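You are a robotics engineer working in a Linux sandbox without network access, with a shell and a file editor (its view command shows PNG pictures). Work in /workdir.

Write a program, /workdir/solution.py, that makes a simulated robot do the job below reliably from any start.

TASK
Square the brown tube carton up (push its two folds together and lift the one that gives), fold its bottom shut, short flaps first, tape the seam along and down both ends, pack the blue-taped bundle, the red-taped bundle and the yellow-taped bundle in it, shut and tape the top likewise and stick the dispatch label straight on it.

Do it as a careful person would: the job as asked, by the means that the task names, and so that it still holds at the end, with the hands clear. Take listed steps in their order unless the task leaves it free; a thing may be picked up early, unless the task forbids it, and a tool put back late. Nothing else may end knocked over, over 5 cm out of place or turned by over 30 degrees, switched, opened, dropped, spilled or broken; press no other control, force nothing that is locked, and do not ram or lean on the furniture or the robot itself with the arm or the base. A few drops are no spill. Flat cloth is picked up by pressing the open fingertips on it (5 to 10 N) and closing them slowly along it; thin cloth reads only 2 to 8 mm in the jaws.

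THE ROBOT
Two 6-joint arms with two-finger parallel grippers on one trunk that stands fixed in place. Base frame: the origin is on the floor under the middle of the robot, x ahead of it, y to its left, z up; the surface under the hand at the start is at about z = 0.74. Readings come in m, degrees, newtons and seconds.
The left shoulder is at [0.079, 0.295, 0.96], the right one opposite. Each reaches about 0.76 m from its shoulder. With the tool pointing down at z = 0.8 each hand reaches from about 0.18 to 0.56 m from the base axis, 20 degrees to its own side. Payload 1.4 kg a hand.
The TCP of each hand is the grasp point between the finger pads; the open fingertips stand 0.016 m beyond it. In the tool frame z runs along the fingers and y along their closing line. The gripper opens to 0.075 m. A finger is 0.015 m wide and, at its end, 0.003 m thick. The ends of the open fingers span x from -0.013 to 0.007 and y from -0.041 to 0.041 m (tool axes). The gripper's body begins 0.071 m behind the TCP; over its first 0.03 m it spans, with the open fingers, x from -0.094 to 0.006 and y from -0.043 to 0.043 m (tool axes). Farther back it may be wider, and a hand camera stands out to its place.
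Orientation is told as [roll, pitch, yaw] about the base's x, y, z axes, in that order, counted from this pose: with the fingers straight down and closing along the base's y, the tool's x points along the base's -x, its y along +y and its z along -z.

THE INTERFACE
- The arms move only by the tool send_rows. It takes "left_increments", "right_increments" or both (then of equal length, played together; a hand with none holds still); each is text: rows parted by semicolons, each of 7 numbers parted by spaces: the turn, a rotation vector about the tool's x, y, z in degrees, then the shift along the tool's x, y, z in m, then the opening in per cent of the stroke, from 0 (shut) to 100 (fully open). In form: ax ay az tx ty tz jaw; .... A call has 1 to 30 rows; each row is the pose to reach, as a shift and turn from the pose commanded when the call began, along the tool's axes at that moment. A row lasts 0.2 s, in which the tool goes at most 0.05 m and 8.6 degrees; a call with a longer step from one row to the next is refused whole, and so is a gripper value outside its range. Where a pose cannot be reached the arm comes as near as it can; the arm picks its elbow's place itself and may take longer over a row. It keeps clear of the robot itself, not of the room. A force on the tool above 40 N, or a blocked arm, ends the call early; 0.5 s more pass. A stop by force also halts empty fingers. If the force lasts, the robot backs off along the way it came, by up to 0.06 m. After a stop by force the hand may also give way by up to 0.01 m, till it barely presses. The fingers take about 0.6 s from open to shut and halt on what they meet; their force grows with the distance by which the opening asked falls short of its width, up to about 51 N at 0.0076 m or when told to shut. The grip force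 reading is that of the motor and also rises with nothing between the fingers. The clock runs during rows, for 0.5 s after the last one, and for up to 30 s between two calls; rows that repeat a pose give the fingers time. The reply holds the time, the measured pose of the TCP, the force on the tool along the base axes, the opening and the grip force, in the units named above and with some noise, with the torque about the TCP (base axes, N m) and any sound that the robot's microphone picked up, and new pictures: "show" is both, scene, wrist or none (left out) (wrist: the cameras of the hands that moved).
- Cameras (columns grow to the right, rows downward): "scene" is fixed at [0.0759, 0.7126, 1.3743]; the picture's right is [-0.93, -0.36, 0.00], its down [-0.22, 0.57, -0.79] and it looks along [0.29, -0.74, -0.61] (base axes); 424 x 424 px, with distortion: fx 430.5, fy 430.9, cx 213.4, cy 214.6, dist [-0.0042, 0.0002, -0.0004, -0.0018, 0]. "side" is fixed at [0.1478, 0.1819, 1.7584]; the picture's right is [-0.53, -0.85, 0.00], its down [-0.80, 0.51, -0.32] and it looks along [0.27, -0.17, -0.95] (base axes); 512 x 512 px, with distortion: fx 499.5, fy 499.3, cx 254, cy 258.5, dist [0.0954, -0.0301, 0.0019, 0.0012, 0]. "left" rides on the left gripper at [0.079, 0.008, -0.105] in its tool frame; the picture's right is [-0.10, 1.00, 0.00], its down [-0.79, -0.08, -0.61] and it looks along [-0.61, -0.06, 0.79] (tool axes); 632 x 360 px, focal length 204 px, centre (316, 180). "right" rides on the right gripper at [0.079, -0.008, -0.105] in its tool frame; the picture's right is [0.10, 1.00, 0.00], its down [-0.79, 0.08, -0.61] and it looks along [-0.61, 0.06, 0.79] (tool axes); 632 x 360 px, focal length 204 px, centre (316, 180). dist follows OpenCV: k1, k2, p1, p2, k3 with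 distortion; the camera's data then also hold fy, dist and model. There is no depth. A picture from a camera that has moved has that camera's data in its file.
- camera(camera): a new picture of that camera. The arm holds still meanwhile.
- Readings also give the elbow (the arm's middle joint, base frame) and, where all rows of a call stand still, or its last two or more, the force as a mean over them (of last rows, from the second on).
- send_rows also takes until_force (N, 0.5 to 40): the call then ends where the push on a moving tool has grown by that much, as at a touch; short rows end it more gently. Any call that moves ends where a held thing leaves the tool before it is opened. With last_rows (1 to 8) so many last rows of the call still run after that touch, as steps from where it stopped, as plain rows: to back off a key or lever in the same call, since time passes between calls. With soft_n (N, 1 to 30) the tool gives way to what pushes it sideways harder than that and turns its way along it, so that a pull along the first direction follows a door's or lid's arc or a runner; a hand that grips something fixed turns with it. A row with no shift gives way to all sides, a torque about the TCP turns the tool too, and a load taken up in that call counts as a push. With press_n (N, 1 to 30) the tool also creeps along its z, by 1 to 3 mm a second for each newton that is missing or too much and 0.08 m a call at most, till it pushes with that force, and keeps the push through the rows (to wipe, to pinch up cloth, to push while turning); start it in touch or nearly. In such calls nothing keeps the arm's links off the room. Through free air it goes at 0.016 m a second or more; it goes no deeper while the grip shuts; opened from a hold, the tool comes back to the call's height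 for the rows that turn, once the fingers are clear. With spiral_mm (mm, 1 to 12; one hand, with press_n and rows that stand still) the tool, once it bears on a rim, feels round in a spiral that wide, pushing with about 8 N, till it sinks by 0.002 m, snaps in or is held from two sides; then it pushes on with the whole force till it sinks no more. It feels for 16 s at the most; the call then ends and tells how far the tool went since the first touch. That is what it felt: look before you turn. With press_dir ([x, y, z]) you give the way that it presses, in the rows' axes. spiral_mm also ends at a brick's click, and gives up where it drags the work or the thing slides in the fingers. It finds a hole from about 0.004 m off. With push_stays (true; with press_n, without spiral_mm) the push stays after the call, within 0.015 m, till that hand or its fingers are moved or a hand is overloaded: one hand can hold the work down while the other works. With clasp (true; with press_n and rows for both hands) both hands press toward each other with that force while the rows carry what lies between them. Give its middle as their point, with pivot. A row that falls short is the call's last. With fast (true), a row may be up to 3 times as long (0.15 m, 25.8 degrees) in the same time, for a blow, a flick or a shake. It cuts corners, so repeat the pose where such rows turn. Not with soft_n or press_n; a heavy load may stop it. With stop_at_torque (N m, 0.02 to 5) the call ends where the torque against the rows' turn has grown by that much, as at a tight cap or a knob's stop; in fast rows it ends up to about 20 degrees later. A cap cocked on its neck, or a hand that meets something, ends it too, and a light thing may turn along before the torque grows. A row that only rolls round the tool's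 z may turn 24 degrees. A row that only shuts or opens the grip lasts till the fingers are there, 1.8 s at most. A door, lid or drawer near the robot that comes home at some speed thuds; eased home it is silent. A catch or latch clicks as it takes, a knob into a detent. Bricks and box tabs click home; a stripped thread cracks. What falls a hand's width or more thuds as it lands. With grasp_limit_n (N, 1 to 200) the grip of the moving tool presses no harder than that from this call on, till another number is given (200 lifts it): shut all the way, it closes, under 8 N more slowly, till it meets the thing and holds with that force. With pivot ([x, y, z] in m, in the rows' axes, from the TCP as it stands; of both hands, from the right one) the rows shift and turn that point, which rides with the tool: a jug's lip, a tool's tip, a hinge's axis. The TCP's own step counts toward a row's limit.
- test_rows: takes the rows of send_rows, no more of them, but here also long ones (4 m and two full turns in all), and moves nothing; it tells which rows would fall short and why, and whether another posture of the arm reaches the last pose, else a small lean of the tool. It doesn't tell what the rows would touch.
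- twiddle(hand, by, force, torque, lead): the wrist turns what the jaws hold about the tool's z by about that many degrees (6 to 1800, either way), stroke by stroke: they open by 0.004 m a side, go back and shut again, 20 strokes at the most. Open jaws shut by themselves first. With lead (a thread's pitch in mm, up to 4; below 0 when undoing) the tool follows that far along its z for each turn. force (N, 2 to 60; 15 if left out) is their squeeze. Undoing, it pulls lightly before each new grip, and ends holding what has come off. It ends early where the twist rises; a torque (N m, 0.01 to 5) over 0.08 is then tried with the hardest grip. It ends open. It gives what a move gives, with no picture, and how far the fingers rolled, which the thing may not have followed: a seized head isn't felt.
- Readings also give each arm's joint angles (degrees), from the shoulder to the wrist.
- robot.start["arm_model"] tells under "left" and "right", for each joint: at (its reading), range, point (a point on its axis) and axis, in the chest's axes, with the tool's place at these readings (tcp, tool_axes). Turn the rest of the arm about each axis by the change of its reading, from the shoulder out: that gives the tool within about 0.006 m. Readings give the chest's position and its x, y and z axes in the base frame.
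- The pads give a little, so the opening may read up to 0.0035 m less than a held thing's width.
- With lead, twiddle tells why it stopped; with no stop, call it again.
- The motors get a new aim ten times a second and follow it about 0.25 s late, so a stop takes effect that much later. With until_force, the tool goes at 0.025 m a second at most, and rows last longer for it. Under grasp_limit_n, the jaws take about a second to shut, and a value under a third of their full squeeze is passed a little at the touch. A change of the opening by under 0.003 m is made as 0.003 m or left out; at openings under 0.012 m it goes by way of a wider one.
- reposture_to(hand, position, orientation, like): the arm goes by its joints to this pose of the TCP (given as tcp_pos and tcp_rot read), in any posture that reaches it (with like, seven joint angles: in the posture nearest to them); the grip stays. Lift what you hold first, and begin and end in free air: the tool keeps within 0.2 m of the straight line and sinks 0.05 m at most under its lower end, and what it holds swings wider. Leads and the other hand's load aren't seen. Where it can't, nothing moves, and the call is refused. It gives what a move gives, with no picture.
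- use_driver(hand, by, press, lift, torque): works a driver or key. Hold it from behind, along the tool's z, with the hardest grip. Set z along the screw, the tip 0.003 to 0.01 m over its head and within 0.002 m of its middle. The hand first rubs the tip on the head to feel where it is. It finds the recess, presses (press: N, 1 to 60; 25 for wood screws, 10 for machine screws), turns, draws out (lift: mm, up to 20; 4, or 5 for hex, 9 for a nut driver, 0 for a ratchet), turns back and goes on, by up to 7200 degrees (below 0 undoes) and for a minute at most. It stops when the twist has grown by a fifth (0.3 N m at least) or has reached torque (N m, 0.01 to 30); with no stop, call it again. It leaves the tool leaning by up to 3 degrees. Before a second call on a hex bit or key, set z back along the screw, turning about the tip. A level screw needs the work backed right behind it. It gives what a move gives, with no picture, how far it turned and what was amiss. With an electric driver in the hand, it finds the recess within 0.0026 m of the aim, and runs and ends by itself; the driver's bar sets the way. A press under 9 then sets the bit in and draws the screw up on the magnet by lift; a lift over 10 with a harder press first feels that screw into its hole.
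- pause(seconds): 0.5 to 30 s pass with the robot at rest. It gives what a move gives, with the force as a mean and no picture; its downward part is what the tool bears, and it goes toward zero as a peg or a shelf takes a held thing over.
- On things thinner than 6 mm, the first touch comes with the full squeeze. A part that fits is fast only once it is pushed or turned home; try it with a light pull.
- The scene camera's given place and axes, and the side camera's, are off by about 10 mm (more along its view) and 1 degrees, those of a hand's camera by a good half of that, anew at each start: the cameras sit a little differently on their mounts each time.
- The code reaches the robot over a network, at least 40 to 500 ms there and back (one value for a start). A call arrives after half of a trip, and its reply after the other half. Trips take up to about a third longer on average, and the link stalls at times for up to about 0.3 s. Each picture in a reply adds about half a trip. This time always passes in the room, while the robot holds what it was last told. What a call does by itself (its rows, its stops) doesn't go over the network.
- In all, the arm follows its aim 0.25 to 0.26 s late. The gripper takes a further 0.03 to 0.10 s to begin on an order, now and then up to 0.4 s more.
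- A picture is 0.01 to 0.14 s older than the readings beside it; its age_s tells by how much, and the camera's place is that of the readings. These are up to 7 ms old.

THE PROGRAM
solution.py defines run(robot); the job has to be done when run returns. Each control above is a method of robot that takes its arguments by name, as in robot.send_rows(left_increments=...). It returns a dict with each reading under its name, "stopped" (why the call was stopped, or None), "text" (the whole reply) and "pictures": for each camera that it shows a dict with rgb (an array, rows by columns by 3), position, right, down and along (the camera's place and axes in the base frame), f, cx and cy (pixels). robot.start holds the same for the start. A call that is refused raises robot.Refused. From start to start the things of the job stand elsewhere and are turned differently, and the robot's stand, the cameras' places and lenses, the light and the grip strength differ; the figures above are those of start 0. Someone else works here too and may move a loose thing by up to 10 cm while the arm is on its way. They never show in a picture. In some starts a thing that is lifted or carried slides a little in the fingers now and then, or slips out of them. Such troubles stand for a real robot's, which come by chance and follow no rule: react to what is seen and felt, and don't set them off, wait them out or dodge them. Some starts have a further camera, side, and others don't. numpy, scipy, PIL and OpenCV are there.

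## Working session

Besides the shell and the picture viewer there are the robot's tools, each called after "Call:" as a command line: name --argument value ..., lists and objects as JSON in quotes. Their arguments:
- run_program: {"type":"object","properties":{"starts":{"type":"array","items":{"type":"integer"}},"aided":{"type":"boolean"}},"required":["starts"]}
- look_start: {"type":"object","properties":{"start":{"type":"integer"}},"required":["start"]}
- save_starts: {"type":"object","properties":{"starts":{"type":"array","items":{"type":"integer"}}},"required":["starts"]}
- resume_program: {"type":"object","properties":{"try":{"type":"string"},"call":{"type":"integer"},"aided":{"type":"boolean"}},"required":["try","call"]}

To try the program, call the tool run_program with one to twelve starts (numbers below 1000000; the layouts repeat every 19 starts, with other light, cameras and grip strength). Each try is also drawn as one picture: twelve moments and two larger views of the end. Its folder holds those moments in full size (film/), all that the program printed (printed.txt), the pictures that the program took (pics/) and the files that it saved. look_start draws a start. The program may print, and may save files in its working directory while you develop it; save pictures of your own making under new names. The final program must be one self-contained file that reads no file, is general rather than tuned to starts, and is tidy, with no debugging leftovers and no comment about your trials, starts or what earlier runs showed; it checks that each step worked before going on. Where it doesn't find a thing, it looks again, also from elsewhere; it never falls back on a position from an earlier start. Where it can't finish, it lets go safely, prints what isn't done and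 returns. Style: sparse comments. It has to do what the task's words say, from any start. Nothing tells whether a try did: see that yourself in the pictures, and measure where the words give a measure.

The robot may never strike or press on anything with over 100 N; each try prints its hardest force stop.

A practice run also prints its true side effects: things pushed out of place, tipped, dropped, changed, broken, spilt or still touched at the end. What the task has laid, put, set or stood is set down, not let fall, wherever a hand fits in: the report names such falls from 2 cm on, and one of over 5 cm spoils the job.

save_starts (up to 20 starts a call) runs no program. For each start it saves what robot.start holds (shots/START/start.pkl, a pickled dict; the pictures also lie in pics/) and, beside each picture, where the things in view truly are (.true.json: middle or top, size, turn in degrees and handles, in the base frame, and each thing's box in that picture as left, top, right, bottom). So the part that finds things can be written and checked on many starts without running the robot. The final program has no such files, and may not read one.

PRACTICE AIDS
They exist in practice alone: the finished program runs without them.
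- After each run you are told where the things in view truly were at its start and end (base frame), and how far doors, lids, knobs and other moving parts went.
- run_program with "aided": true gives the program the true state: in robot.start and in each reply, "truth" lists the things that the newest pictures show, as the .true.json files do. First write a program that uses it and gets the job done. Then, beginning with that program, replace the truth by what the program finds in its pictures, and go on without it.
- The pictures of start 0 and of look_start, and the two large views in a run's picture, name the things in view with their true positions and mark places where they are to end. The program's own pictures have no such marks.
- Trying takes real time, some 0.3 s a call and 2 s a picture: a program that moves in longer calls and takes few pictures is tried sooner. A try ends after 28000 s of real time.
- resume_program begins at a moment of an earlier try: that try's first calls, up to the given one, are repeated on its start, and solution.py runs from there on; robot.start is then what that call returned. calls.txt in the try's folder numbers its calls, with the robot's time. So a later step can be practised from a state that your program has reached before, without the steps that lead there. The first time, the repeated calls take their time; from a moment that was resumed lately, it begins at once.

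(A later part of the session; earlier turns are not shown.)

```bash
cd /workdir && sed -n 380,580p runs/159_start199/log.txt | cut -c1-200
```

```text
 428   plan hauling 50 [lean=72.5 along=0.0927] 0.2s
 428   plan hauling 56 [lean=70.1 along=0.0901] 0.2s
 428   plan hauling 49 [lean=72.4 along=0.0924] 0.2s
 428   plan hauling 55 [lean=70.2 along=0.0904] 0.2s
 428   plan packing 4 [lean=20 near_tilt=6.19 far_tilt=-18 middle_tilt=-3.38] 0.3s
 428 PUT_IN red bundle 1  t=817
 428   plan taking 29 [facing=0 lean=0] 0.1s
 428   plan taking 29 [facing=0 lean=0] 0.1s
 429     L[389 14 969.6] f[-0.4  0.1  2. ] r2 w60.2 
 433   check red bundle True (0.401 0.589 -22.4) true(0.404 0.588 0.758 -112.0)
 434     L[402 588 760.7] f[-0.2  0.1 -0.7] r2 w60.2 
 435     L[400 589 750.3] f[-0.1 -0.1 -0.1] r2 w60.2 
 436     L[400 587 747.4] f[-0.1 -0.1  0.5] r1 w38.1 
 437     L[400 590 777.5] f[-0.  -0.5  1.6] r9 w38.1 r(405 589 786 -112)
 438   grip red bundle [-3.   0.6 -1.9 -0.2 -3.   0.1] share 0.81 n 69 est [0.404 0.588 0.786] true(0.405 0.589 0.786 -112.0) tilt 0
 438   plan packing 4 [lean=20 near_tilt=6.19 far_tilt=-18 middle_tilt=-3.38] 0.3s
 442   inspect True C(0.384 0.019 88.9) c91 f[0 7 6 2] share [0.88] n 328 true(0.310 0.021 0.792 89.0)
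 443   grip red bundle [ 1.8  1.1 -2.  -0.2 -0.7  0.1] share 0.76 n 65 est [ 0.386 -0.002  1.002] true(0.389 0.000 0.999 179.0) tilt 19
   <444 send_rows> heard: thud | stopped in row 14 (left hand): the held thing left the tool; the commanded pose is now the measured one
 444   SLID red bundle [-7.  1.  8.] w38.1 -> [  0.   7. 128.] w0.0
 444     L[385 15 877.1] f[ 0.  0. -4.] r1 w0.0 b(349 15 765 179) r(393 19 765 178)
 444  TROUBLE in move: a move was cut short (stopped in row 14 (left hand): the hel
 444 FREE_HANDS   t=845
 457   locate None C(0.386 0.016 88.7) c90 f[1 3 1 2] share [0.94, 0.95, 0.86, 0.78, 0.68, 0.59, 0.57] n 395 true(0.310 0.021 0.792 89.0)
 458   shows_inside True 
 458   plan hauling 51 [lean=72.2 along=0.0921] 0.2s
 458   plan hauling 51 [lean=71.4 along=0.0922] 0.2s
 458   plan hauling 51 [lean=72 along=0.0918] 0.2s
 458   plan hauling 50 [lean=71.7 along=0.0923] 0.2s
 458   plan packing 10 [lean=20 near_tilt=8.54 far_tilt=-18.2 middle_tilt=-3.53] 0.2s
 458 PUT_IN yellow bundle 2  t=855
 458   plan taking 33 [facing=0 lean=0] 0.0s
 458   plan taking 33 [facing=0 lean=0] 0.0s
 460     L[288 103 1035.6] f[-0.   0.   0.2] r0 w60.0 
 464   check yellow bundle True (0.412 0.677 157.7) true(0.414 0.679 0.758 -111.0)
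 465     L[413 676 760.9] f[ 0.7 -0.  -1.5] r1 w60.0 def(170 950 891 -100)
 466     L[411 677 751.4] f[ 0.3 -0.1 -0.6] r2 w60.0 
   <467 send_rows> stopped in row 1 (left hand): the held thing left the tool; the commanded pose is now the measured one
 467     L[413 673 767.8] f[0. 0. 0.] r1 w0.0 
 467  TROUBLE in put_in: a move was cut short (stopped in row 1 (left hand): the held
 467 FREE_HANDS   t=877
   <468 reposture_to> stopped (left hand): the held thing left the tool; the commanded pose is now the measured one
 469     L[411 674 814.9] f[ 0.3  0.2 -0.1] r1 w0.0 
 476   locate None C(0.385 0.018 88.6) c91 f[3 4 2 1] share [0.94, 0.94, 0.81, 0.75, 0.65, 0.57, 0.59] n 421 true(0.310 0.021 0.792 89.0)
 476   plan hauling 54 [lean=71.7 along=0.0913] 0.2s
 476   plan hauling 52 [lean=71.2 along=0.0918] 0.2s
 476   plan hauling 52 [lean=72 along=0.0914] 0.2s
 476   plan hauling 52 [lean=71.2 along=0.0915] 0.2s
 476   plan packing 8 [lean=20 near_tilt=7.13 far_tilt=-18.1 middle_tilt=-3.44] 0.2s
 476 PUT_IN yellow bundle 2  t=888
 476   plan taking 33 [facing=0 lean=0] 0.1s
 476   plan taking 33 [facing=0 lean=0] 0.1s
 478     L[301 106 1039.6] f[ 0.2 -1.1 -1.5] r1 w60.2 
 482   check yellow bundle True (0.413 0.679 157.6) true(0.415 0.681 0.758 -111.0)
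 483     L[413 678 759.5] f[ 0.6  0.2 -1.9] r10 w60.2 
 484     L[412 679 750.5] f[ 0.1  0.1 -0.8] r1 w60.2 
 485     L[412 679 747.8] f[-0.2 -0.1  0.1] r3 w38.1 
 486     L[414 678 779.3] f[ 0.2  0.1 -0.7] r9 w38.1 y(415 681 788 -111)
 487   grip yellow bundle [ 0.8 -0.3 -0.5 -0.  -2.  -0.1] share 0.84 n 73 est [0.415 0.678 0.786] true(0.415 0.681 0.788 -111.0) tilt 0
 487   plan packing 8 [lean=20 near_tilt=7.13 far_tilt=-18.1 middle_tilt=-3.44] 0.2s
 492   inspect True C(0.384 0.019 89.0) c92 f[3 7 1 2] share [0.94] n 358 true(0.310 0.021 0.792 89.0)
 493   grip yellow bundle [-0.2  1.   0.8 -0.1  0.3  0.2] share 0.83 n 68 est [ 0.386 -0.002  0.999] true(0.390 0.000 1.000 0.0) tilt 21
 494     L[390 18 792.3] f[ 1.5 -0.2 -6.8] r3 w38.1 y(396 24 801 0)
 495     L[390 19 791.6] f[  2.8  -0.5 -12. ] r8 w38.1 
 496     L[390 19 789.8] f[  3.   -0.6 -12.8] r15 w38.1 
 497     L[390 19 791.1] f[  3.2  -0.6 -13.2] r2 w46.1 
 498     L[386 15 972.5] f[-0.1 -0.2  0.1] r2 w46.1 
 499   shows_inside True 
 499 == close
 499   taped False 
 499   plan spreading 48 [lean=31.9 along=0.0384] 0.1s
 499   plan spreading 48 [lean=32 along=0.039] 0.1s
 499   plan hauling 54 [lean=71.7 along=0.0913] 0.2s
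 499   plan hauling 50 [lean=71.7 along=0.0927] 0.2s
 499   plan hauling 51 [lean=72.5 along=0.0921] 0.2s
 499   plan hauling 51 [lean=71.2 along=0.0921] 0.2s
 499   plan spreading 48 [lean=31.9 along=0.0384] 0.1s
 499 SPREAD 1 left  t=935
 499   plan spreading 48 [lean=31.9 along=0.0384] 0.1s
 500     L[385 15 973.4] f[ 0.1 -0.2 -0.5] r1 w30.1 
 504   inspect True C(0.384 0.019 88.8) c92 f[ 4  7 -1  6] share [0.87] n 348 true(0.310 0.021 0.792 89.0)
 505     L[311 56 903.0] f[-0.  -0.6 -1.7] r2 w30.1 
 506     L[312 57 902.0] f[-0.1 -0.5 -1.4] r1 w2.6 ft6
 507     L[312 57 902.3] f[-0.2  0.1  0.3] r5 w2.6 
 508     L[288 58 900.6] f[-0.3  0.1 -2.7] r3 w2.6 ft-16
 509     L[299 57 902.8] f[-0.4  0.3  0.7] r5 w2.6 ft-6
 510     L[299 57 902.9] f[-0.2  0.1  0.1] r2 w22.4 
 511     L[296 81 939.3] f[-0.6  1.2  2.6] r2 w22.4 
 514   inspect True C(0.384 0.021 88.7) c93 f[ 4 -3 -2  8] share [0.82] n 330 true(0.309 0.021 0.792 90.0)
 514   taped False 
 514   plan spreading 14 [lean=65.3 along=0.00221] 0.1s
 514   plan spreading 19 [lean=61.9 along=0.0158] 0.1s
 514   plan hauling 54 [lean=71.5 along=0.091] 0.2s
 514   plan hauling 46 [lean=73.3 along=0.0945] 0.2s
 514   plan hauling 53 [lean=71.3 along=0.0911] 0.2s
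 514   plan hauling 50 [lean=72.3 along=0.0928] 0.2s
 514   plan spreading 19 [lean=61.9 along=0.0158] 0.1s
 514 SPREAD 3 right  t=953
 514   plan spreading 19 [lean=61.9 along=0.0158] 0.1s
 516     R[274 -402 983.1] f[-0.5  0.   2.7] r1 w29.6 
 520   inspect True C(0.384 0.020 89.0) c92 f[ 4 -4 -3  7] share [0.68] n 361 true(0.309 0.021 0.792 90.0)
 521     R[458 7 901.0] f[ 0.1  0.1 -0.1] r2 w29.6 bt2
 522     R[462 7 902.3] f[-0.5 -0.1 -0.1] r1 w2.7 bt8
 523     R[463 5 903.2] f[-1.  -0.9  0.7] r5 w2.7 
 524     R[484 6 901.5] f[-1.  -0.7 -2.5] r9 w2.7 bt-13
 525     R[474 7 903.0] f[-0.2  0.2 -0.1] r4 w2.7 bt-4
 526     R[472 6 902.8] f[ 0.2  0.7 -0.2] r1 w22.8 bt-6
 527     R[472 -35 938.7] f[-0.3 -1.1  1.4] r3 w22.8 
 530   inspect True C(0.384 0.016 88.9) c90 f[ 3 -5 -1 -6] share [0.82] n 433 true(0.309 0.021 0.792 89.0)
 530   taped False 
 530   plan hauling 49 [lean=69.4 along=0.0899] 0.2s
 530   plan hauling 49 [lean=71.2 along=0.0928] 0.2s
 530   plan hauling 53 [lean=71.8 along=0.0914] 0.2s
 530   plan hauling 50 [lean=72.4 along=0.0928] 0.2s
 530   plan creasing 34 [swing=-3.63 lean=71.9 along=0.000332] 0.1s
 530 CREASE 2  t=978
 530   plan creasing 34 [swing=-3.63 lean=71.9 along=0.000332] 0.2s
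 532     L[275 402 985.1] f[-0.2  0.1  0.9] r2 w0.0 
 536   inspect True C(0.384 0.018 89.3) c91 f[ 3 -5 -2 -5] share [0.71] n 336 true(0.309 0.021 0.792 89.0)
 537     L[383 -136 925.9] f[ 0.4 -0.9 -0.6] r1 w0.0 
 538     L[388 -52 862.1] f[ 0.2 -1.6 -4.5] r20 w0.0 lt69 y(399 24 800 0)
 539     L[382 -118 957.9] f[ 0.1 -1.3 -0.7] r5 w0.0 lt36 y(396 23 800 0)
 542   inspect True C(0.384 0.018 89.0) c91 f[ 3 -4 41 -6] share [0.88] n 333 true(0.309 0.021 0.792 89.0)
 542   taped False 
 542   plan hauling 47 [lean=68.4 along=0.0902] 0.2s
 542   plan hauling 66 [lean=67.2 along=0.0879] 0.2s
 542   plan hauling 53 [lean=71.9 along=0.0915] 0.2s
 542   plan hauling 70 [lean=68.5 along=0.0876] 0.2s
 542   plan creasing 34 [swing=3.28 lean=71.8 along=-4.66e-05] 0.1s
 542 CREASE 0  t=1001
 542   plan creasing 34 [swing=3.28 lean=71.8 along=-4.66e-05] 0.1s
 544     R[272 -402 983.1] f[-0.3  0.1  2.8] r1 w0.0 
 548   inspect True C(0.385 0.015 87.4) c89 f[ 2 -6 43 -5] share [0.88] n 423 true(0.309 0.021 0.792 89.0)
 549     R[391 163 928.0] f[ 0.7  1.6 -0.6] r1 w0.0 
 550     R[396 85 870.9] f[ 0.2  2.9 -6.3] r19 w0.0 rt68 r(396 19 766 177) y(405 24 800 0)
 551     R[389 152 960.0] f[ 0.4  1.1 -0.2] r2 w0.0 rt36 r(390 20 765 178) y(453 23 767 179)
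 554   inspect True C(0.383 0.015 88.5) c88 f[34 -3 44 -7] share [0.89] n 336 true(0.309 0.021 0.792 89.0)
 554   taped False 
 554   plan hauling 47 [lean=69.2 along=0.0899] 0.2s
 554   plan hauling 66 [lean=67.2 along=0.0879] 0.2s
 554   plan hauling 68 [lean=68.3 along=0.088] 0.2s
 554   plan hauling 71 [lean=68.6 along=0.0876] 0.2s
 554   plan trapping 19 [lean=78.6 along=0.0917 swing=3.83 last=70.1] 0.4s
 554 TRAP   t=1024
 554   plan trapping 19 [lean=78.6 along=0.0917 swing=3.83 last=70.1] 0.4s
 555     L[276 400 986.8] f[-0.   0.3 -2.1] r1 w29.9 
 561   inspect True C(0.385 0.015 88.6) c89 f[36 -3 43 -7] share [0.78] n 467 true(0.309 0.021 0.792 89.0)
 562     L[476 102 902.7] f[ 0.6 -0.4  0. ] r8 w29.9 
 563     L[477 102 903.2] f[-0.9  0.6  0.3] r2 w2.6 
 564     L[478 104 902.8] f[-0.1  0.2 -0. ] r7 w2.6 
 565     R[362 100 814.1] f[ 0.8  3.  -8. ] r8 w0.0 lt89 rt12
 566     L[453 120 909.8] f[  6.4 -12.8  -7.2] r27 w13.3 b(342 19 766 -174) car(301 20 792 96) bt-10 lt94 r(382 29 768 -175) y(435 38 771 -173)
 566  TROUBLE in trap: the flap is not in the fingers
 566 FREE_HANDS   t=1050
 568     L[465 127 917.2] f[-0.  -2.6 -0.8] r4 w41.7 b(339 19 765 -172) car(298 18 792 99) lt92 rt13 r(378 30 765 -173) y(430 42 765 -171)
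 569     L[455 171 942.8] f[-0.4  0.4  0.4] r2 w41.8 
 571     R[364 50 894.0] f[-0.3 -0.8  1.7] r2 w0.0 lt54 rt24
 577   locate None C(0.372 0.027 97.9) c91 f[28 -6 43 -7] share [0.86, 0.78, 0.81, 0.82, 0.71, 0.57, 0.58] n 385 true(0.296 0.017 0.792 100.0)
 577   taped False 
 577   plan hauling 68 [lean=68.3 along=0.088] 0.2s
 577   plan hauling 41 [lean=69.5 along=0.0898] 0.2s
 577   plan hauling 55 [lean=60.3 along=0.0884] 0.2s
 577   plan hauling 66 [lean=67 along=0.0879] 0.2s
 577   plan trapping 21 [lean=71.7 along=0.0943 swing=3.08 last=60] 0.4s
 577 TRAP   t=1065
 577   plan trapping 21 [lean=71.7 along=0.0943 swing=3.08 last=60] 0.4s
 578     L[304 123 1039.6] f[ 0.7 -0.  -1.7] r1 w29.8 
 584   inspect True C(0.373 0.027 99.0) c90 f[25 -4 43 -7] share [0.76] n 466 true(0.296 0.017 0.792 100.0)
 585     L[447 132 903.2] f[ 0.4 -0.2 -0. ] r2 w29.8 
 586     L[447 132 903.1] f[ 0.2 -0.2 -0.1] r2 w2.6 bt-7
 587     L[447 134 903.3] f[0.  0.2 0.2] r4 w2.6 
 588     R[339 106 813.3] f[ 0.3  3.1 -8.1] r9 w0.0 lt90 rt11
 589     L[428 143 909.0] f[  7.7 -11.7 -11.6] r25 w13.9 b(333 20 766 -165) car(292 14 792 105) bt-11 lt93 rt12 r(371 36 767 -166) y(421 53 768 -165)
 589  TROUBLE in trap: the flap is not in the fingers
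 589 FREE_HANDS   t=1093
 591     L[439 151 921.5] f[ 3.1 -5.2 -3.2] r2 w42.5 y(419 54 765 -164)
 592     L[412 198 951.4] f[0.1 0.2 0.4] r5 w42.7 car(291 13 792 107)
 594     R[348 60 900.7] f[-0.2 -1.3  2.1] r1 w0.0 lt55 rt23
 600   locate None C(0.363 0.033 105.9) c90 f[27 -6 43 -9] share [0.8, 0.73, 0.76, 0.75, 0.64, 0.59, 0.58] n 411 true(0.291 0.013 0.792 107.0)
 600   taped False 
 600   plan hauling 69 [lean=68.8 along=0.0878] 0.2s
 600   plan hauling 9 [lean=72.3 along=0.03] 0.2s
 600   plan hauling 50 [lean=51 along=0.0869] 0.2s
 600   plan hauling 61 [lean=60.2 along=0.0852] 0.2s
 600   plan trapping 7 [lean=69.1 along=0.0817 swing=3.92 last=56] 0.4s
 600 TRAP   t=1110
 600   plan trapping 7 [lean=69.1 along=0.0817 swing=3.92 last=56] 0.4s
 601     L[273 127 1044.4] f[ 0.2 -0.8 -0.7] r1 w29.8 
 607   inspect True C(0.363 0.031 107.0) c91 f[24 -5 43 -9] share [0.65] n 331 true(0.291 0.013 0.792 107.0)
 608     L[426 137 902.1] f[ 0.4 -0.7 -0.8] r3 w29.8 rt30
 609     L[427 137 899.7] f[-1.1  0.2 -0.6] r2 w2.6 b(330 18 765 -163) bt-8 r(368 35 765 -164)
 610     L[426 139 900.4] f[-0.4  0.2  0.1] r3 w2.6 
 611     R[314 103 812.5] f[-0.2  2.2 -7.5] r9 w0.0 lt92 rt11
 612     L[394 132 908.4] f[ 18.8 -16.7 -16.2] r35 w15.3 b(317 8 767 -156) car(276 -3 792 114) bt-12 lt105 rt13 r(353 27 770 -157) y(401 50 774 -156)
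 612  TROUBLE in trap: the flap is not in the fingers
 612 FREE_HANDS   t=1138
   <614 send_rows> left hand out of reach, approached as far as the arm can: row 1 (row 1: the arm can't take that pose from this posture; short by 0
 614     L[402 143 915.2] f[0. 0. 0.] r4 w43.9 b(312 3 765 -153) car(274 -9 792 117) lt101 r(347 25 765 -154) y(393 50 765 -152)
 614  TROUBLE in free_hands: a move was cut short (out of reach)
 614 FREE_HANDS   t=1141
 616     L[376 182 964.2] f[-0.3  0.3  0. ] r3 w43.9 bt-10
```

```bash
cd /workdir && cat src/90_packing.py src/95_run.py
```

```text
# ---------------------------------------------------------------- turning the carton over

class Turning(Taping):
    @plan(swing=(-20, 10, 50), left_lean=(50, 65, 78), camera=EITHER, right_lean=(40, 55, 68))
    def toppling(self, carton, c):
        foot = carton.wall(3).along(CARD / 2, 0, -carton.height)

        def left(angle, height, out=0.0):
            return with_point(TIP, foot.turned(ry(angle)) @ vec(out, 0, height), foot.R @ aim(180 + c.swing, c.left_lean, 90 * sign(c.camera)))

        def right(angle, out=0.0):
            return with_point(TIP, foot.turned(ry(angle)) @ vec(-0.167 - out, 0, 0.155), foot.R @ ry(0.3 * angle) @ aim(0, c.right_lean))

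        lefts = left(column(0, 20, 45, 80, 82), column(0.045, 0.045, 0.15, 0.155, 0.24), column(0.03, 0, 0, 0, 0))
        ease = least(self.ease(self.stance("left", lefts), self.stance("right", right(column(0, 20, 45, 45, 45), column(0.03, 0, 0, 0, 0)), 90)),
                     self.room(Box(foot, (-0.17, -0.125, 0), (0.185, 0.125, 0.17))), self.room(Box(foot, (-0.1, -0.125, 0.1), (0.12, 0.125, 0.25))),
                     self.support(Box(foot, (0, -0.11, 0), (0.185, 0.11, 0))) + 5)
        return SimpleNamespace(ease=ease, left=left, right=right, ready={"left": (left(0, 0.045, 0.03), 0), "right": (right(0, 0.03), 90)})

    def topple(self):
        """The right hand tips the carton over; the left first stops its foot, then catches it and lets it down."""
        m, upright = self.prepare(self.toppling), self.carton
        first = vec(0, 5, 10, 15, 20)
        self.move(0.05, left=m.left(0, 0.045, 0.003), right=m.right(0, 0.004))
        self.move(0.05, left=m.left(first, 0.045), right=m.right(first))
        self.move(0.12, left=[m.left(20, 0.045, 0.02), m.left(45, 0.15)])
        self.move(0.05, right=m.right(vec(25, 30, 35, 40, 45)))
        self.move(0.06, left=[m.left(vec(55, 65), 0.15), m.left(vec(72, 80), 0.155), m.left(82, 0.24)])
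        self.place(upright.tipped(3))
        self.review(HANDS, upright)

    def lay_down(self):
        def uses(carton):
            return [(self.toppling, carton), (self.grasping, carton.tipped(3), "right")]

        if self.well_placed(uses, 10, self.sliding, self.slide, x=(0.3, 0.43, 0.6), y=(-0.32, -0.13, 0.1), yaw=(140, 178, 215)):
            self.topple()

    def turn_over(self, *uses):
        def advance():
            self.raise_up(*uses) if isinstance(self.carton, Lying) else self.lay_down()

        self.tipping = True
        self.persist(lambda: self.carton.sealed and not isinstance(self.carton, Lying), advance, 9)
        self.tipping = False


# ---------------------------------------------------------------- packing

# The hand's way in: its place along the carton, its height over the table, and its shares of the lean and of the way to a slot.
WAY_IN = np.array([(-0.015, 0.265, 1, 0), (-0.015, 0.225, 1, 0), (0.004, 0.215, 0.75, 0), (0.002, 0.185, 0, 0), (0, 0.13, 0, 0),
                   (0, 0.09, 0, 0.46), (0, 0.055, 0, 1), (0, 0.036, 0, 1)])
TABLE_SPOTS = dict(x=(0.28, 0.39, 0.58), y=(-0.3, 0.0, 0.25), yaw=(65, 95, 140))


class Packing(Turning):
    @plan(lean=(10, 20, 24), near_tilt=(3, 10, 17, 1), far_tilt=(-26, -18, -12, 1), middle_tilt=(-14, -2, 6, 1))
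    def packing(self, carton, c):
        slots = (0.041, c.near_tilt), (-0.047, c.far_tilt), (-0.003, c.middle_tilt)

        def put(slot, along, height, leant, aside):
            across, tilt = slots[slot]
            return carton.at @ Pose(vec(along, aside * across, height), rx(aside * tilt) @ aim(180, leant * c.lean))

        above = self.stance("left", put(0, *WAY_IN[[0, 2, 3]].T[..., None]))
        inside = [self.stance("left", put(slot, *WAY_IN[6:].T[..., None])) for slot in range(3)]
        ease = least(*map(self.ease, [above, *inside]), *[15 + arm.gap(carton.leaf(k), FINGERS) for arm in inside for k in range(4)])
        return SimpleNamespace(ease=ease, put=put, ready={"left": (put(0, *WAY_IN[0]), 0)})

    def put_in(self, bundle, slot):
        at = self.at[bundle.name]
        if self.best(self.taking, at, bundle, self.carton, lean=(0, 0, 0)).ease < 5:
            stays = self.stands_well(lambda carton: [(self.taking, at, bundle, carton)], 3, **TABLE_SPOTS)
            self.park(bundle)
            if not stays:
                return
        self.lift(bundle, self.taking, bundle, self.carton, lean=(0, 0, 0))
        m, meant = self.prepare(self.packing), self.grips[bundle.name]
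        self.check_grip(bundle)
        way = (m.put(slot, *WAY_IN.T) @ meant.inv() @ self.grips[bundle.name]).listed()
        self.move(0.06, left=way[:-1])
        self.set_down(bundle, way[-1], 62)
        self.at[bundle.name] = spot(*way[-1].p[:2], self.carton.at.yaw)
        self.move(0.1, left=[way[-1].along(z=-0.04), m.put(slot, 0, vec(0.14, 0.2, 0.245), vec(0, 0.25, 0.75), 0)])

    def lies_inside(self, bundle):
        return self.carton.bulk().distance(self.at[bundle.name].p[None] + 0.03 * UP) < -0.01

    def shows_inside(self, bundle):
        points = self.carton.at @ vec(*np.meshgrid(np.arange(-0.1, 0.1, 0.005), np.arange(-0.075, 0.076, 0.005)), 0.035)
        return (evidence(self.shoot("left"), bundle.in_shade, points) > 0.3).sum() > 6

    def confirm_packed(self, bundle):
        if not self.shows_inside(bundle):
            self.peer("left", self.carton.at.p, slope=(70, 85, 89), distance=(0.26, 0.32, 0.45), avoid=self.wary(0.03))
            if not self.shows_inside(bundle):
                self.look_for(bundle)
        if not self.lies_inside(bundle):
            raise Trouble("the %s is not in the carton" % bundle.name)
        self.boxes.pop(bundle.name, None)
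        self.packed.append(bundle.name)

    def advance_packing(self, bundle, slot):
        if self.lies_inside(bundle):
            self.confirm_packed(bundle)
        elif self.stands_well(lambda carton: [(self.packing, carton)], 3, **FOLDING_SPOTS):
            self.put_in(bundle, slot)

    def pack(self):
        self.packed = []
        for slot, bundle in enumerate(BUNDLES):
            self.persist(lambda: bundle.name in self.packed, lambda: self.advance_packing(bundle, slot))


# ---------------------------------------------------------------- labelling

LABEL_BALLS = np.array([(x, y, LABEL_HEIGHT - 0.008 - 0.35 * (x + 0.045), 0.016) for x in (-0.02, 0.01, 0.04) for y in (-0.024, 0, 0.024)])
NIPPED = vec(0.012 - LABEL_HALF[0], 0, 0)


class Labelling(Packing):
    @plan(swing=(-35, 0, 35, 8), lean=(55, 70, 80), camera=EITHER, end=EITHER, along=(-0.04, 0, 0.04, 8), pad_yaw=(-180, 0, 180, 0), pad_lean=(5, 35, 65))
    def labelling(self, carton, hand, c):
        place = carton.frame @ Pose(vec(c.along, 0.038, CARD / 2), rz(90 + 90 * sign(c.end)))

        def grip(lean, ahead=0.0, up=0.0):
            return with_point(TIP, NIPPED + vec(ahead, 0, up), ry(90 - lean) @ aim(c.swing, 90, 90 * sign(c.camera)))

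        def taken(back=0.0, up=0.0):
            return self.at[LABEL.name] @ grip(c.lean, -back, LABEL_HEIGHT + up)

        def laid(ahead, up, slid=Pose()):
            return place @ slid.inv() @ grip(c.lean - 5, ahead - 0.005, up)

        def pad(up):
            return place @ with_point(TIP, vec(0.025, 0, up), aim(c.pad_yaw, c.pad_lean))

        taking = self.stance(hand, taken(column(0.035, 0, 0.04), column(0.01, 0, 0.07)), 35)
        laying = self.stance(hand, laid(column(0.02, 0, -0.04), column(0.09, 0.006, 0.025)))
        ease = least(self.ease(taking, avoid=[carton.bulk()], without=[LABEL.name]), 10 + laying.gap(carton.bulk(), FINGERS),
                     self.ease(laying, self.stance(OTHER[hand], pad(column(0.11, 0, 0)), 30)))
        return SimpleNamespace(ease=ease, grip=grip, taken=taken, laid=laid, pad=pad, place=place, ready={hand: (taken(0.035, 0.01), 35)})

    def label_shows(self, views, at):
        """The fit of a label that lies flat at about this pose, or None."""
        fit = adjust(lambda v: LABEL.shapes(at @ spot(*v, z=-LABEL_HEIGHT)), (0, 0, 0), (0.01, 0.01, 5), views, (20, 10, 5, 3))
        return fit if fit.share > 0.5 and fit.matched > 20 else None

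    def label_in_hand(self, hand, flat):
        """How the drooping label is shifted and turned in the fingers."""
        def sheet(v):
            at = flat @ spot(*v[:3], z=0) @ Pose(NIPPED, ry(v[3]) @ rx(v[4]))
            edges = [at @ vec(x, vec(-1, 1) * LABEL_HALF[1], -v[5] * x * x) for x in np.linspace(-0.012, 0.102, 4)]
            return [("white", [np.vstack(pair) for pair in zip(edges, edges[1:])])]

        other = OTHER[hand]
        self.peer(other, flat.p, slope=(45, 70, 89), distance=(0.17, 0.22, 0.4), avoid=self.wary(0.03))
        fit = adjust(sheet, (0, 0, 0, 0, 0, 1), (0.004, 0.004, 5, 8, 6, 1), self.views_of_load(hand, other, *self.fixed), (20, 10, 5, 3))
        return spot(*fit.values[:3], z=0) if fit.share > 0.6 and fit.matched > 20 else Pose()

    def take_label(self, hand, m):
        self.stand_by(m)
        if not self.check(LABEL, hand):
            return False
        at = self.at[LABEL.name]
        seen = adjust(lambda v: LABEL.shapes(at @ spot(*v)), np.zeros(4), (0.02, 0.02, 4, 0.02), self.shoot(hand), (14, 8, 4, 3))
        if seen.share > 0.5 and norm(seen.values[:2]) < 0.02:
            self.at[LABEL.name] = at @ spot(*seen.values)
        self.move(0.05, **{hand: m.taken(-self.deeper)})
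        self.exact(**{hand: m.taken(-self.deeper, 0.011)})
        self.grip(hand, 0)
        if self.width(hand) > 0.002:
            self.grip(hand, 35)
            self.move(0.05, **{hand: m.ready[hand][0]})
            self.deeper = -0.004
            return False
        self.move(0.06, **{hand: m.taken(vec(0.01, 0.04, 0.05), vec(0.015, 0.07, 0.12))})
        self.hold(hand, m.grip(m.c.lean, up=LABEL_HEIGHT), LABEL_BALLS)
        if self.label_shows(self.views_of_load(hand, hand, *self.fixed), self.at[LABEL.name].moved(z=LABEL_HEIGHT)):
            self.hold(hand)
            self.deeper = (self.deeper + 0.005) % 0.02
            return False
        self.label = "in hand"
        return True

    def lay_label(self, hand, m):
        """One hand lays the label down, far end first, and lets go of it once the other presses on it."""
        other = OTHER[hand]
        self.go(hand, m.laid(0.02, 0.09), 0.15)
        self.grip(other, 30)
        slid = self.label_in_hand(hand, self.tool(hand) @ m.grip(90).inv())
        self.go(other, m.pad(0.11))
        self.inspect(HANDS)
        m = self.suited(self.labelling, self.carton, hand, m.c)
        self.label = "laid"
        self.hold(hand)
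        self.move(0.04, **{hand: m.laid(vec(0.02, 0.017, 0.012, 0.006, 0), vec(0.09, 0.06, 0.04, 0.02, 0.006), slid)})
        self.move(0.06, **{other: [m.pad(0.03), m.pad(0.004), pushing(other, m.pad(0), -5 * UP)]})
        self.grip(hand, 20)
        self.move(0.04, **{hand: m.laid(vec(-0.025, -0.04), vec(0.012, 0.025), slid)})
        self.move(0.06, **{other: [m.pad(0.003), m.pad(0.09)]})
        self.rest(other, hand)

    def advance_label(self):
        carton = self.carton
        if self.label == "laid":
            return self.wipe(carton.frame @ self.label_place)
        if self.label == "on feeder":
            self.labeller = max(HANDS, key=lambda hand: self.best(self.labelling, carton, hand).ease)
        hand, m = self.labeller, self.best(self.labelling, carton, self.labeller, **self.label_grip)
        if self.label == "on feeder" and m.ease < 5:
            for hand in HANDS:
                goal, ease = self.best_spot(lambda at: [(self.labelling, carton.but(at=at), hand), (self.sliding, carton, at)],
                                            x=(0.3, carton.at.p[0], 0.6), y=(-0.3, carton.at.p[1], 0.25), yaw=(100, carton.at.yaw % 360, 200))
                if ease > m.ease + 5:
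                    return self.slide(goal)
        if self.label == "in hand" or self.take_label(self.labeller, m):
            self.label_grip = {name: getattr(m.c, name) for name in ("swing", "lean", "camera")}
            self.label_place = carton.frame.inv() @ m.place
            self.lay_label(self.labeller, m)

    def stick(self):
        self.label, self.label_grip, self.deeper = "on feeder", {}, 0.0
        self.persist(lambda: self.label == "rubbed down", self.advance_label, 8)
        place = self.carton.frame @ self.label_place
        self.rest("left")
        self.peer("right", place.p, slope=(50, 75, 89), avoid=self.wary(0.03))
        fit = self.label_shows(self.shoot("right", *self.fixed), place)
        if not fit or abs(fit.values[2]) > 8:
            raise Trouble("the label does not lie straight on the carton")

    @plan(turn=(-25, 0, 25), end=EITHER, lean=(-10, 15, 45), hold_at=(-0.1, 0, 0.1, 1), hold_yaw=(-180, 0, 180, 0), hold_lean=(10, 45, 65))
    def wiping(self, carton, hand, place, c):
        def pad(along, up):
            return place @ with_point(TIP, vec(along * sign(c.end), 0, up), aim(90 - 90 * sign(c.end) + c.turn, c.lean))

        def steady(up):
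            return carton.frame @ with_point(TIP, vec(c.hold_at, -0.068, up), aim(c.hold_yaw, c.hold_lean))

        arms = self.stance(hand, pad(column(0.05, 0.05, -0.05), column(0.05, 0, 0)), 75), self.stance(OTHER[hand], steady(column(0.05, 0, 0)))
        return SimpleNamespace(ease=self.ease(*arms), pad=pad, steady=steady, ready={hand: (pad(0.045, 0.05), 25), OTHER[hand]: (steady(0.05), 0)})

    def wipe(self, place):
        """One hand steadies the carton while the other rubs the label down."""
        hand = max(HANDS, key=lambda hand: self.best(self.wiping, self.carton, hand, place).ease)
        other, m = OTHER[hand], self.best(self.wiping, self.carton, hand, place)
        self.stand_by(m)
        self.move(0.08, **{other: [m.steady(0.006), pushing(other, m.steady(0.002), -5 * UP)]})
        self.bear_down(other, 10)
        for jaw in (25, 70):
            self.move(0.08, jaw={hand: jaw}, **{hand: [m.pad(0.048, 0.015), m.pad(0.048, 0.003)]})
            self.move(0.05, **{hand: [pushing(hand, m.pad(vec(0.048, -0.052), 0), -4 * UP), m.pad(-0.052, 0.015)]})
        self.move(0.08, **{hand: m.pad(0.045, 0.05), other: [m.steady(0.006), m.steady(0.05)]})
        self.label = "rubbed down"

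    def gun_at_home(self):
        far, turned = self.at[GUN.name].gap(self.homes[GUN.name]) if GUN.name in self.homes else (0, 0)
        return far < 0.025 and turned < 12

    def finish(self):
        self.persist(self.gun_at_home, lambda: self.bring_gun(self.homes[GUN.name]))
        self.rest()

    def give_up(self):
        for step in (self.free_hands, self.finish):
            try:
                step()
            except (Trouble, self.robot.Refused):
                pass


# ---------------------------------------------------------------- the job

def run(robot):
    job = Labelling(robot)
    steps = [("find the things", job.survey), ("clear the work place", job.clear_table), ("square the carton up", job.square_up),
             ("stand it bottom up", job.stand_up), ("shut and tape the bottom", job.close),
             ("turn it top up", lambda: job.turn_over(job.packing)), ("pack the bundles", job.pack), ("shut and tape the top", job.close),
             ("stick the label on", job.stick), ("put the tape gun back", job.finish)]
    for k, (_, step) in enumerate(steps):
        try:
            step()
        except (Trouble, robot.Refused) as trouble:
            print("Not done: %s. Reason: %s." % ("; ".join(name for name, _ in steps[k:]), trouble))
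            return job.give_up()
```

```bash
cd /workdir && for s in 162 181 133 190 193 198 199 200 201 202 203 204; do echo "== $s"; grep -A9 ' CREASE ' runs/159_start$s/log.txt | grep ' [lr][tb][0-9]' | grep -o '[lr][tb][0-9]*' | tr '\n' ' '; echo; grep -A12 ' TRAP ' runs/159_start$s/log.txt | grep '^ *[0-9]*  *R\[.*[lr][tb][0-9]' | head -4 | cut -c1-120; done
```

```text
== 162
rb116 rb60 lb105 rb45 lb54 lt108 lt55 rt lt44 rt107 rt55 
 210     R[359 20 882.8] f[ 0.1  1.9 -6.8] r8 w0.0 lb133 rb96
 212     R[338 -34 1003.6] f[ 0.1 -0.4  1. ] r3 w0.0 lb84 rb88
 510     R[297 42 812.9] f[ 1.3  2.7 -8.8] r10 w0.0 lt92 rt133
 512     R[255 -9 927.1] f[-0.2 -0.5  0.8] r1 w0.0 lt86 rt86
== 181
rb110 rb57 lb108 rb46 lb55 lt2 lt104 lt53 lt43 rt106 rt54 
 228     R[379 13 882.4] f[ 0.6  1.6 -6.7] r5 w0.0 lb131 rb96
 230     R[344 -33 1004.2] f[-0.1 -0.5  0.9] r3 w0.0 lb84 rb88
 578     R[330 72 814.5] f[ 1.3  1.6 -7.6] r7 w0.0 lt91 rt132
 580     R[287 24 930.1] f[-0.   0.4 -0.4] r1 w0.0 lt86 rt86
== 133
rb104 rb53 lb104 rb42 lb54 lt99 lt50 lt48 rt111 rt58 rt110 lt46 rt60 
 255     R[383 80 884.0] f[-0.2  1.  -5.6] r6 w0.0 lb125 lw88 rb93
 257     R[354 29 1003.8] f[-0.  -0.   0.5] r1 w0.0 car(316 18 871 -89) lb84 rb89
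 787     R[352 108 809.4] f[ 0.3  1.5 -6.1] r8 w0.0 lt90 rt127
 789     R[331 53 927.6] f[ 0.   0.3 -0.1] r2 w0.0 lt86 rt86
== 190
rb103 rb52 lb111 rb48 lb57 lt2 lt100 lt50 lt42 rt105 rt55 
 213     R[389 104 886.1] f[ 0.4  2.2 -7.2] r6 w0.0 lb132 rb96
 215     R[360 54 1004.0] f[-0.3 -0.5  1. ] r4 w0.0 lb83 rb89
 573     R[349 150 813.9] f[ 0.6  1.6 -6.4] r10 w0.0 lt91 rt133
 575     R[325 94 930.2] f[-0.1 -0.8  0.7] r5 w0.0 lt86 rt86
== 193
rb106 rb54 lb113 rb49 lb58 lt103 lt52 lt45 rt108 rt56 
 209     R[402 186 884.9] f[-0.1  0.1 -5. ] r6 w0.0 lb135 rb98
 211     R[384 130 1003.2] f[ 0.  -0.2  0.5] r12 w0.0 lb83 rb88
 565     R[387 221 814.4] f[ 0. -1. -4.] r13 w0.0 lt91 rt131
 567     R[371 162 927.8] f[-0.2 -1.1  1.2] r3 w0.0 lt86 rt86
== 198
rb102 rb52 lb105 rb42 lb54 lt104 lt53 lt41 rt104 rt53 
 243     R[344 37 883.3] f[-0.4  0.1 -4.6] r7 w0.0 lb130 rb93
 245     R[322 -19 1004.0] f[-0.  -0.5  1.4] r1 w0.0 lb83 rb88
 617     R[373 85 813.2] f[ 0.9  1.5 -7.3] r6 w0.0 lt88 rt128
 619     R[339 31 928.5] f[0.1 0.3 0.1] r2 w0.0 lt86 rt86
== 199
lb rb112 rb58 lb104 rb44 lb54 lt69 lt36 rt68 rt36 
 212     R[358 32 884.0] f[-0.2  0.4 -5.5] r7 w0.0 lb133 rb97
 214     R[331 -23 1003.7] f[-0.  -0.6  1.4] r4 w0.0 lb83 rb89
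 565     R[362 100 814.1] f[ 0.8  3.  -8. ] r8 w0.0 lt89 rt12
 588     R[339 106 813.3] f[ 0.3  3.1 -8.1] r9 w0.0 lt90 rt11
== 200
lb rb115 rb60 lb104 rb46 lb54 lt106 lt54 lt44 rt107 lt42 rt55 
 215     R[355 41 884.5] f[-0.2  0.6 -5.5] r10 w0.0 lb134 rb97
 217     R[336 -15 1002.0] f[-0.1 -1.2  1.9] r2 w0.0 lb83 rb89
 514     R[313 38 816.3] f[ 1.6  2.5 -9. ] r9 w0.0 lt91 rt133
 516     R[268 -10 928.3] f[-0.6 -1.1  1.2] r4 w0.0 lt86 rt86
== 201
rb113 rb58 lb108 rb47 lb56 lt2 lt103 lt53 lt42 rt103 rt54 
 229     R[392 154 882.3] f[-0.1  0.5 -4.7] r8 w0.0 bt2 lb130 rb93
 231     R[372 100 1003.1] f[-0.3 -1.4  2. ] r3 w0.0 lb83 rb89
 675     R[380 154 814.5] f[ 0.4  1.8 -6.9] r8 w0.0 lt86 rt128
 677     R[361 94 927.3] f[-0.2 -0.8  1.2] r7 w0.0 rt86
== 202
rb82 rb42 lb106 lb54 lt102 lt51 lt48 rt112 lt46 rt58 
 231     R[336 40 887.1] f[-0.2  2.2 -7.5] r9 w0.0 lb134 rb95
 233     R[314 -14 1003.0] f[-0.1 -0.9  1.3] r2 w0.0 lb83 rb89
 517     R[373 115 815.2] f[ 0.9  1.4 -7.2] r9 w0.0 lt92 rt133
 519     R[341 63 928.1] f[-0.1 -0.5  0.7] r6 w0.0 ft-1 lt86 rt86
== 203
rb116 rb60 lb105 rb46 lb54 lt104 lt53 lt45 rt105 lt43 rt54 
 212     R[353 35 881.9] f[-0.1  0.8 -5.2] r6 w0.0 lb133 rb97
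 214     R[332 -18 1003.2] f[-0.1 -0.5  1.1] r2 w0.0 lb84 rb88
 534     R[356 95 810.3] f[ 0.2  0.6 -5.5] r8 w0.0 lt92 rt132
 536     R[333 37 927.5] f[-0.3 -0.5  0.9] r2 w0.0 lt86 rt86
== 204
rb81 rb42 lb102 lb53 lt106 lt53 lt43 rt106 rt55 
 215     R[377 101 926.6] f[  0.2   1.5 -13.1] r14 w0.0 lb84 rb75
 217     R[337 20 1002.8] f[-0.2 -0.7  1.4] r3 w0.0 bb29 bt-2 fb-2 rb80
 554     R[369 110 809.7] f[ 0.3  0.6 -5.1] r8 w0.0 lt92 rt132
 556     R[339 57 928.5] f[-0.2 -0.5  0.7] r3 w0.0 lt86 rt86
```

```bash
cd /workdir && ls runs/159_start199 | head -30; ls runs/159_start199/film | head -20; cat runs/159_start199/printed.txt | head
```

```text
calls.txt
ck_0.pkl
ck_102.pkl
ck_118.pkl
ck_145.pkl
ck_165.pkl
ck_178.pkl
ck_189.pkl
ck_201.pkl
ck_221.pkl
ck_238.pkl
ck_267.pkl
ck_280.pkl
ck_292.pkl
ck_360.pkl
ck_374.pkl
ck_390.pkl
ck_405.pkl
ck_428.pkl
ck_444.pkl
ck_458.pkl
ck_467.pkl
ck_476.pkl
ck_49.pkl
ck_499.pkl
ck_514.pkl
ck_530.pkl
ck_542.pkl
ck_554.pkl
ck_566.pkl
00_0s.png
01_160s.png
02_410s.png
03_502s.png
04_733s.png
05_856s.png
06_953s.png
07_1025s.png
08_1155s.png
09_1189s.png
10_1244s.png
11_1300s.png
TROUBLE close the flap is not in the fingers
```

```bash
cd /workdir && for b in 135 141 146 152 153 155 159; do for d in runs/${b}_start*; do f=$d/log.txt; [ -f $f ] && grep ' SLID ' $f | cut -c1-110 | sed "s|^|$d |"; done; done | head -50; ls runs/153_start115 | head; grep -l 'left the tool' runs/153*/calls.txt
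```

```text
runs/135_start19  555   SLID blue bundle [17.  5.  8.] w37.8 -> [ 4. -8. 17.] w35.3
runs/135_start19  556   SLID blue bundle [ 4. -8. 17.] w35.3 -> [  4. -14.  18.] w46.2
runs/135_start19  577   SLID red bundle [14. -3.  9.] w38.1 -> [ 6. -2.  6.] w46.2
runs/135_start19  598   SLID yellow bundle [15.  3.  6.] w38.1 -> [ 6. -9. 10.] w46.2
runs/135_start20  424   SLID blue bundle [ 3. -5. 10.] w38.4 -> [-2. 10. 11.] w46.4
runs/135_start20  446   SLID red bundle [ 2. -6.  9.] w38.4 -> [-0. 11. 13.] w46.4
runs/135_start20  468   SLID yellow bundle [-6.  4.  9.] w38.4 -> [-0.  8. 14.] w46.1
runs/135_start25  580   SLID blue bundle [-5.  4.  8.] w38.1 -> [ 0.  3. 10.] w46.2
runs/135_start25  601   SLID red bundle [-3.  1.  7.] w38.1 -> [ 2. 10. 12.] w46.5
runs/135_start25  622   SLID yellow bundle [-3.  4.  9.] w38.1 -> [ 3.  5. 11.] w46.2
runs/135_start27  468   SLID blue bundle [-18.   1.   9.] w38.5 -> [ 3.  8. 10.] w46.2
runs/135_start27  489   SLID red bundle [-32.   1.  10.] w38.5 -> [-9. 12. 15.] w46.2
runs/135_start27  512   SLID yellow bundle [32. -2. 10.] w38.5 -> [-6.  6. 12.] w46.2
runs/135_start28  526   SLID blue bundle [-9.  2.  8.] w38.2 -> [-5.  9.  9.] w46.2
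runs/135_start28  577   SLID red bundle [-7.  3.  8.] w38.2 -> [-2. 11. 17.] w46.2
runs/135_start28  600   SLID yellow bundle [ 1. -4. 10.] w38.2 -> [ 5. 17. 28.] w46.2
runs/135_start29  445   SLID blue bundle [ 6. -8. 10.] w38.4 -> [ 2. 14.  5.] w46.2
runs/135_start29  468   SLID red bundle [ 8. -9.  9.] w38.4 -> [ 4. 17. 13.] w46.2
runs/135_start29  491   SLID yellow bundle [-10.   7.  13.] w38.4 -> [ 2. 14. 10.] w46.2
runs/135_start31  456   SLID blue bundle [-2. -3.  8.] w38.3 -> [-6. -5. 12.] w46.2
runs/135_start31  477   SLID red bundle [ 0. -2.  8.] w38.3 -> [-5.  1.  9.] w46.2
runs/135_start31  498   SLID yellow bundle [-4. -5.  7.] w38.1 -> [-5. -4.  9.] w46.2
runs/146_start100  385   SLID tape gun [ 64. -20.  -6.] w21.8 -> [-39. -55. 130.] w0.0
runs/146_start93  662   SLID tape gun [ 59. -18.   4.] w22.0 -> [  0. -27.  79.] w0.0
runs/146_start97  639   SLID blue bundle [ -6. -12.   8.] w38.2 -> [ 59. -37. 150.] w1.6
runs/146_start97  701   SLID blue bundle [ -7. -13.   7.] w38.2 -> [-12.   1. 154.] w0.0
runs/146_start97  748   SLID yellow bundle [-10. -14.   7.] w38.2 -> [ 29.   2. 153.] w0.0
runs/155_start141   82   SLID red bundle [-15. -14.  10.] w38.3 -> [-35. -56.  51.] w0.0
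runs/155_start141  535   SLID blue bundle [-35.   1.  11.] w38.1 -> [ 27. -22. 168.] w0.0
runs/159_start199  444   SLID red bundle [-7.  1.  8.] w38.1 -> [  0.   7. 128.] w0.0
runs/159_start203  340   SLID tape gun [ 52. -18.  -5.] w21.8 -> [ 43.  37. 120.] w0.0
calls.txt
film
film.png
pics
printed.txt
solution.py
```

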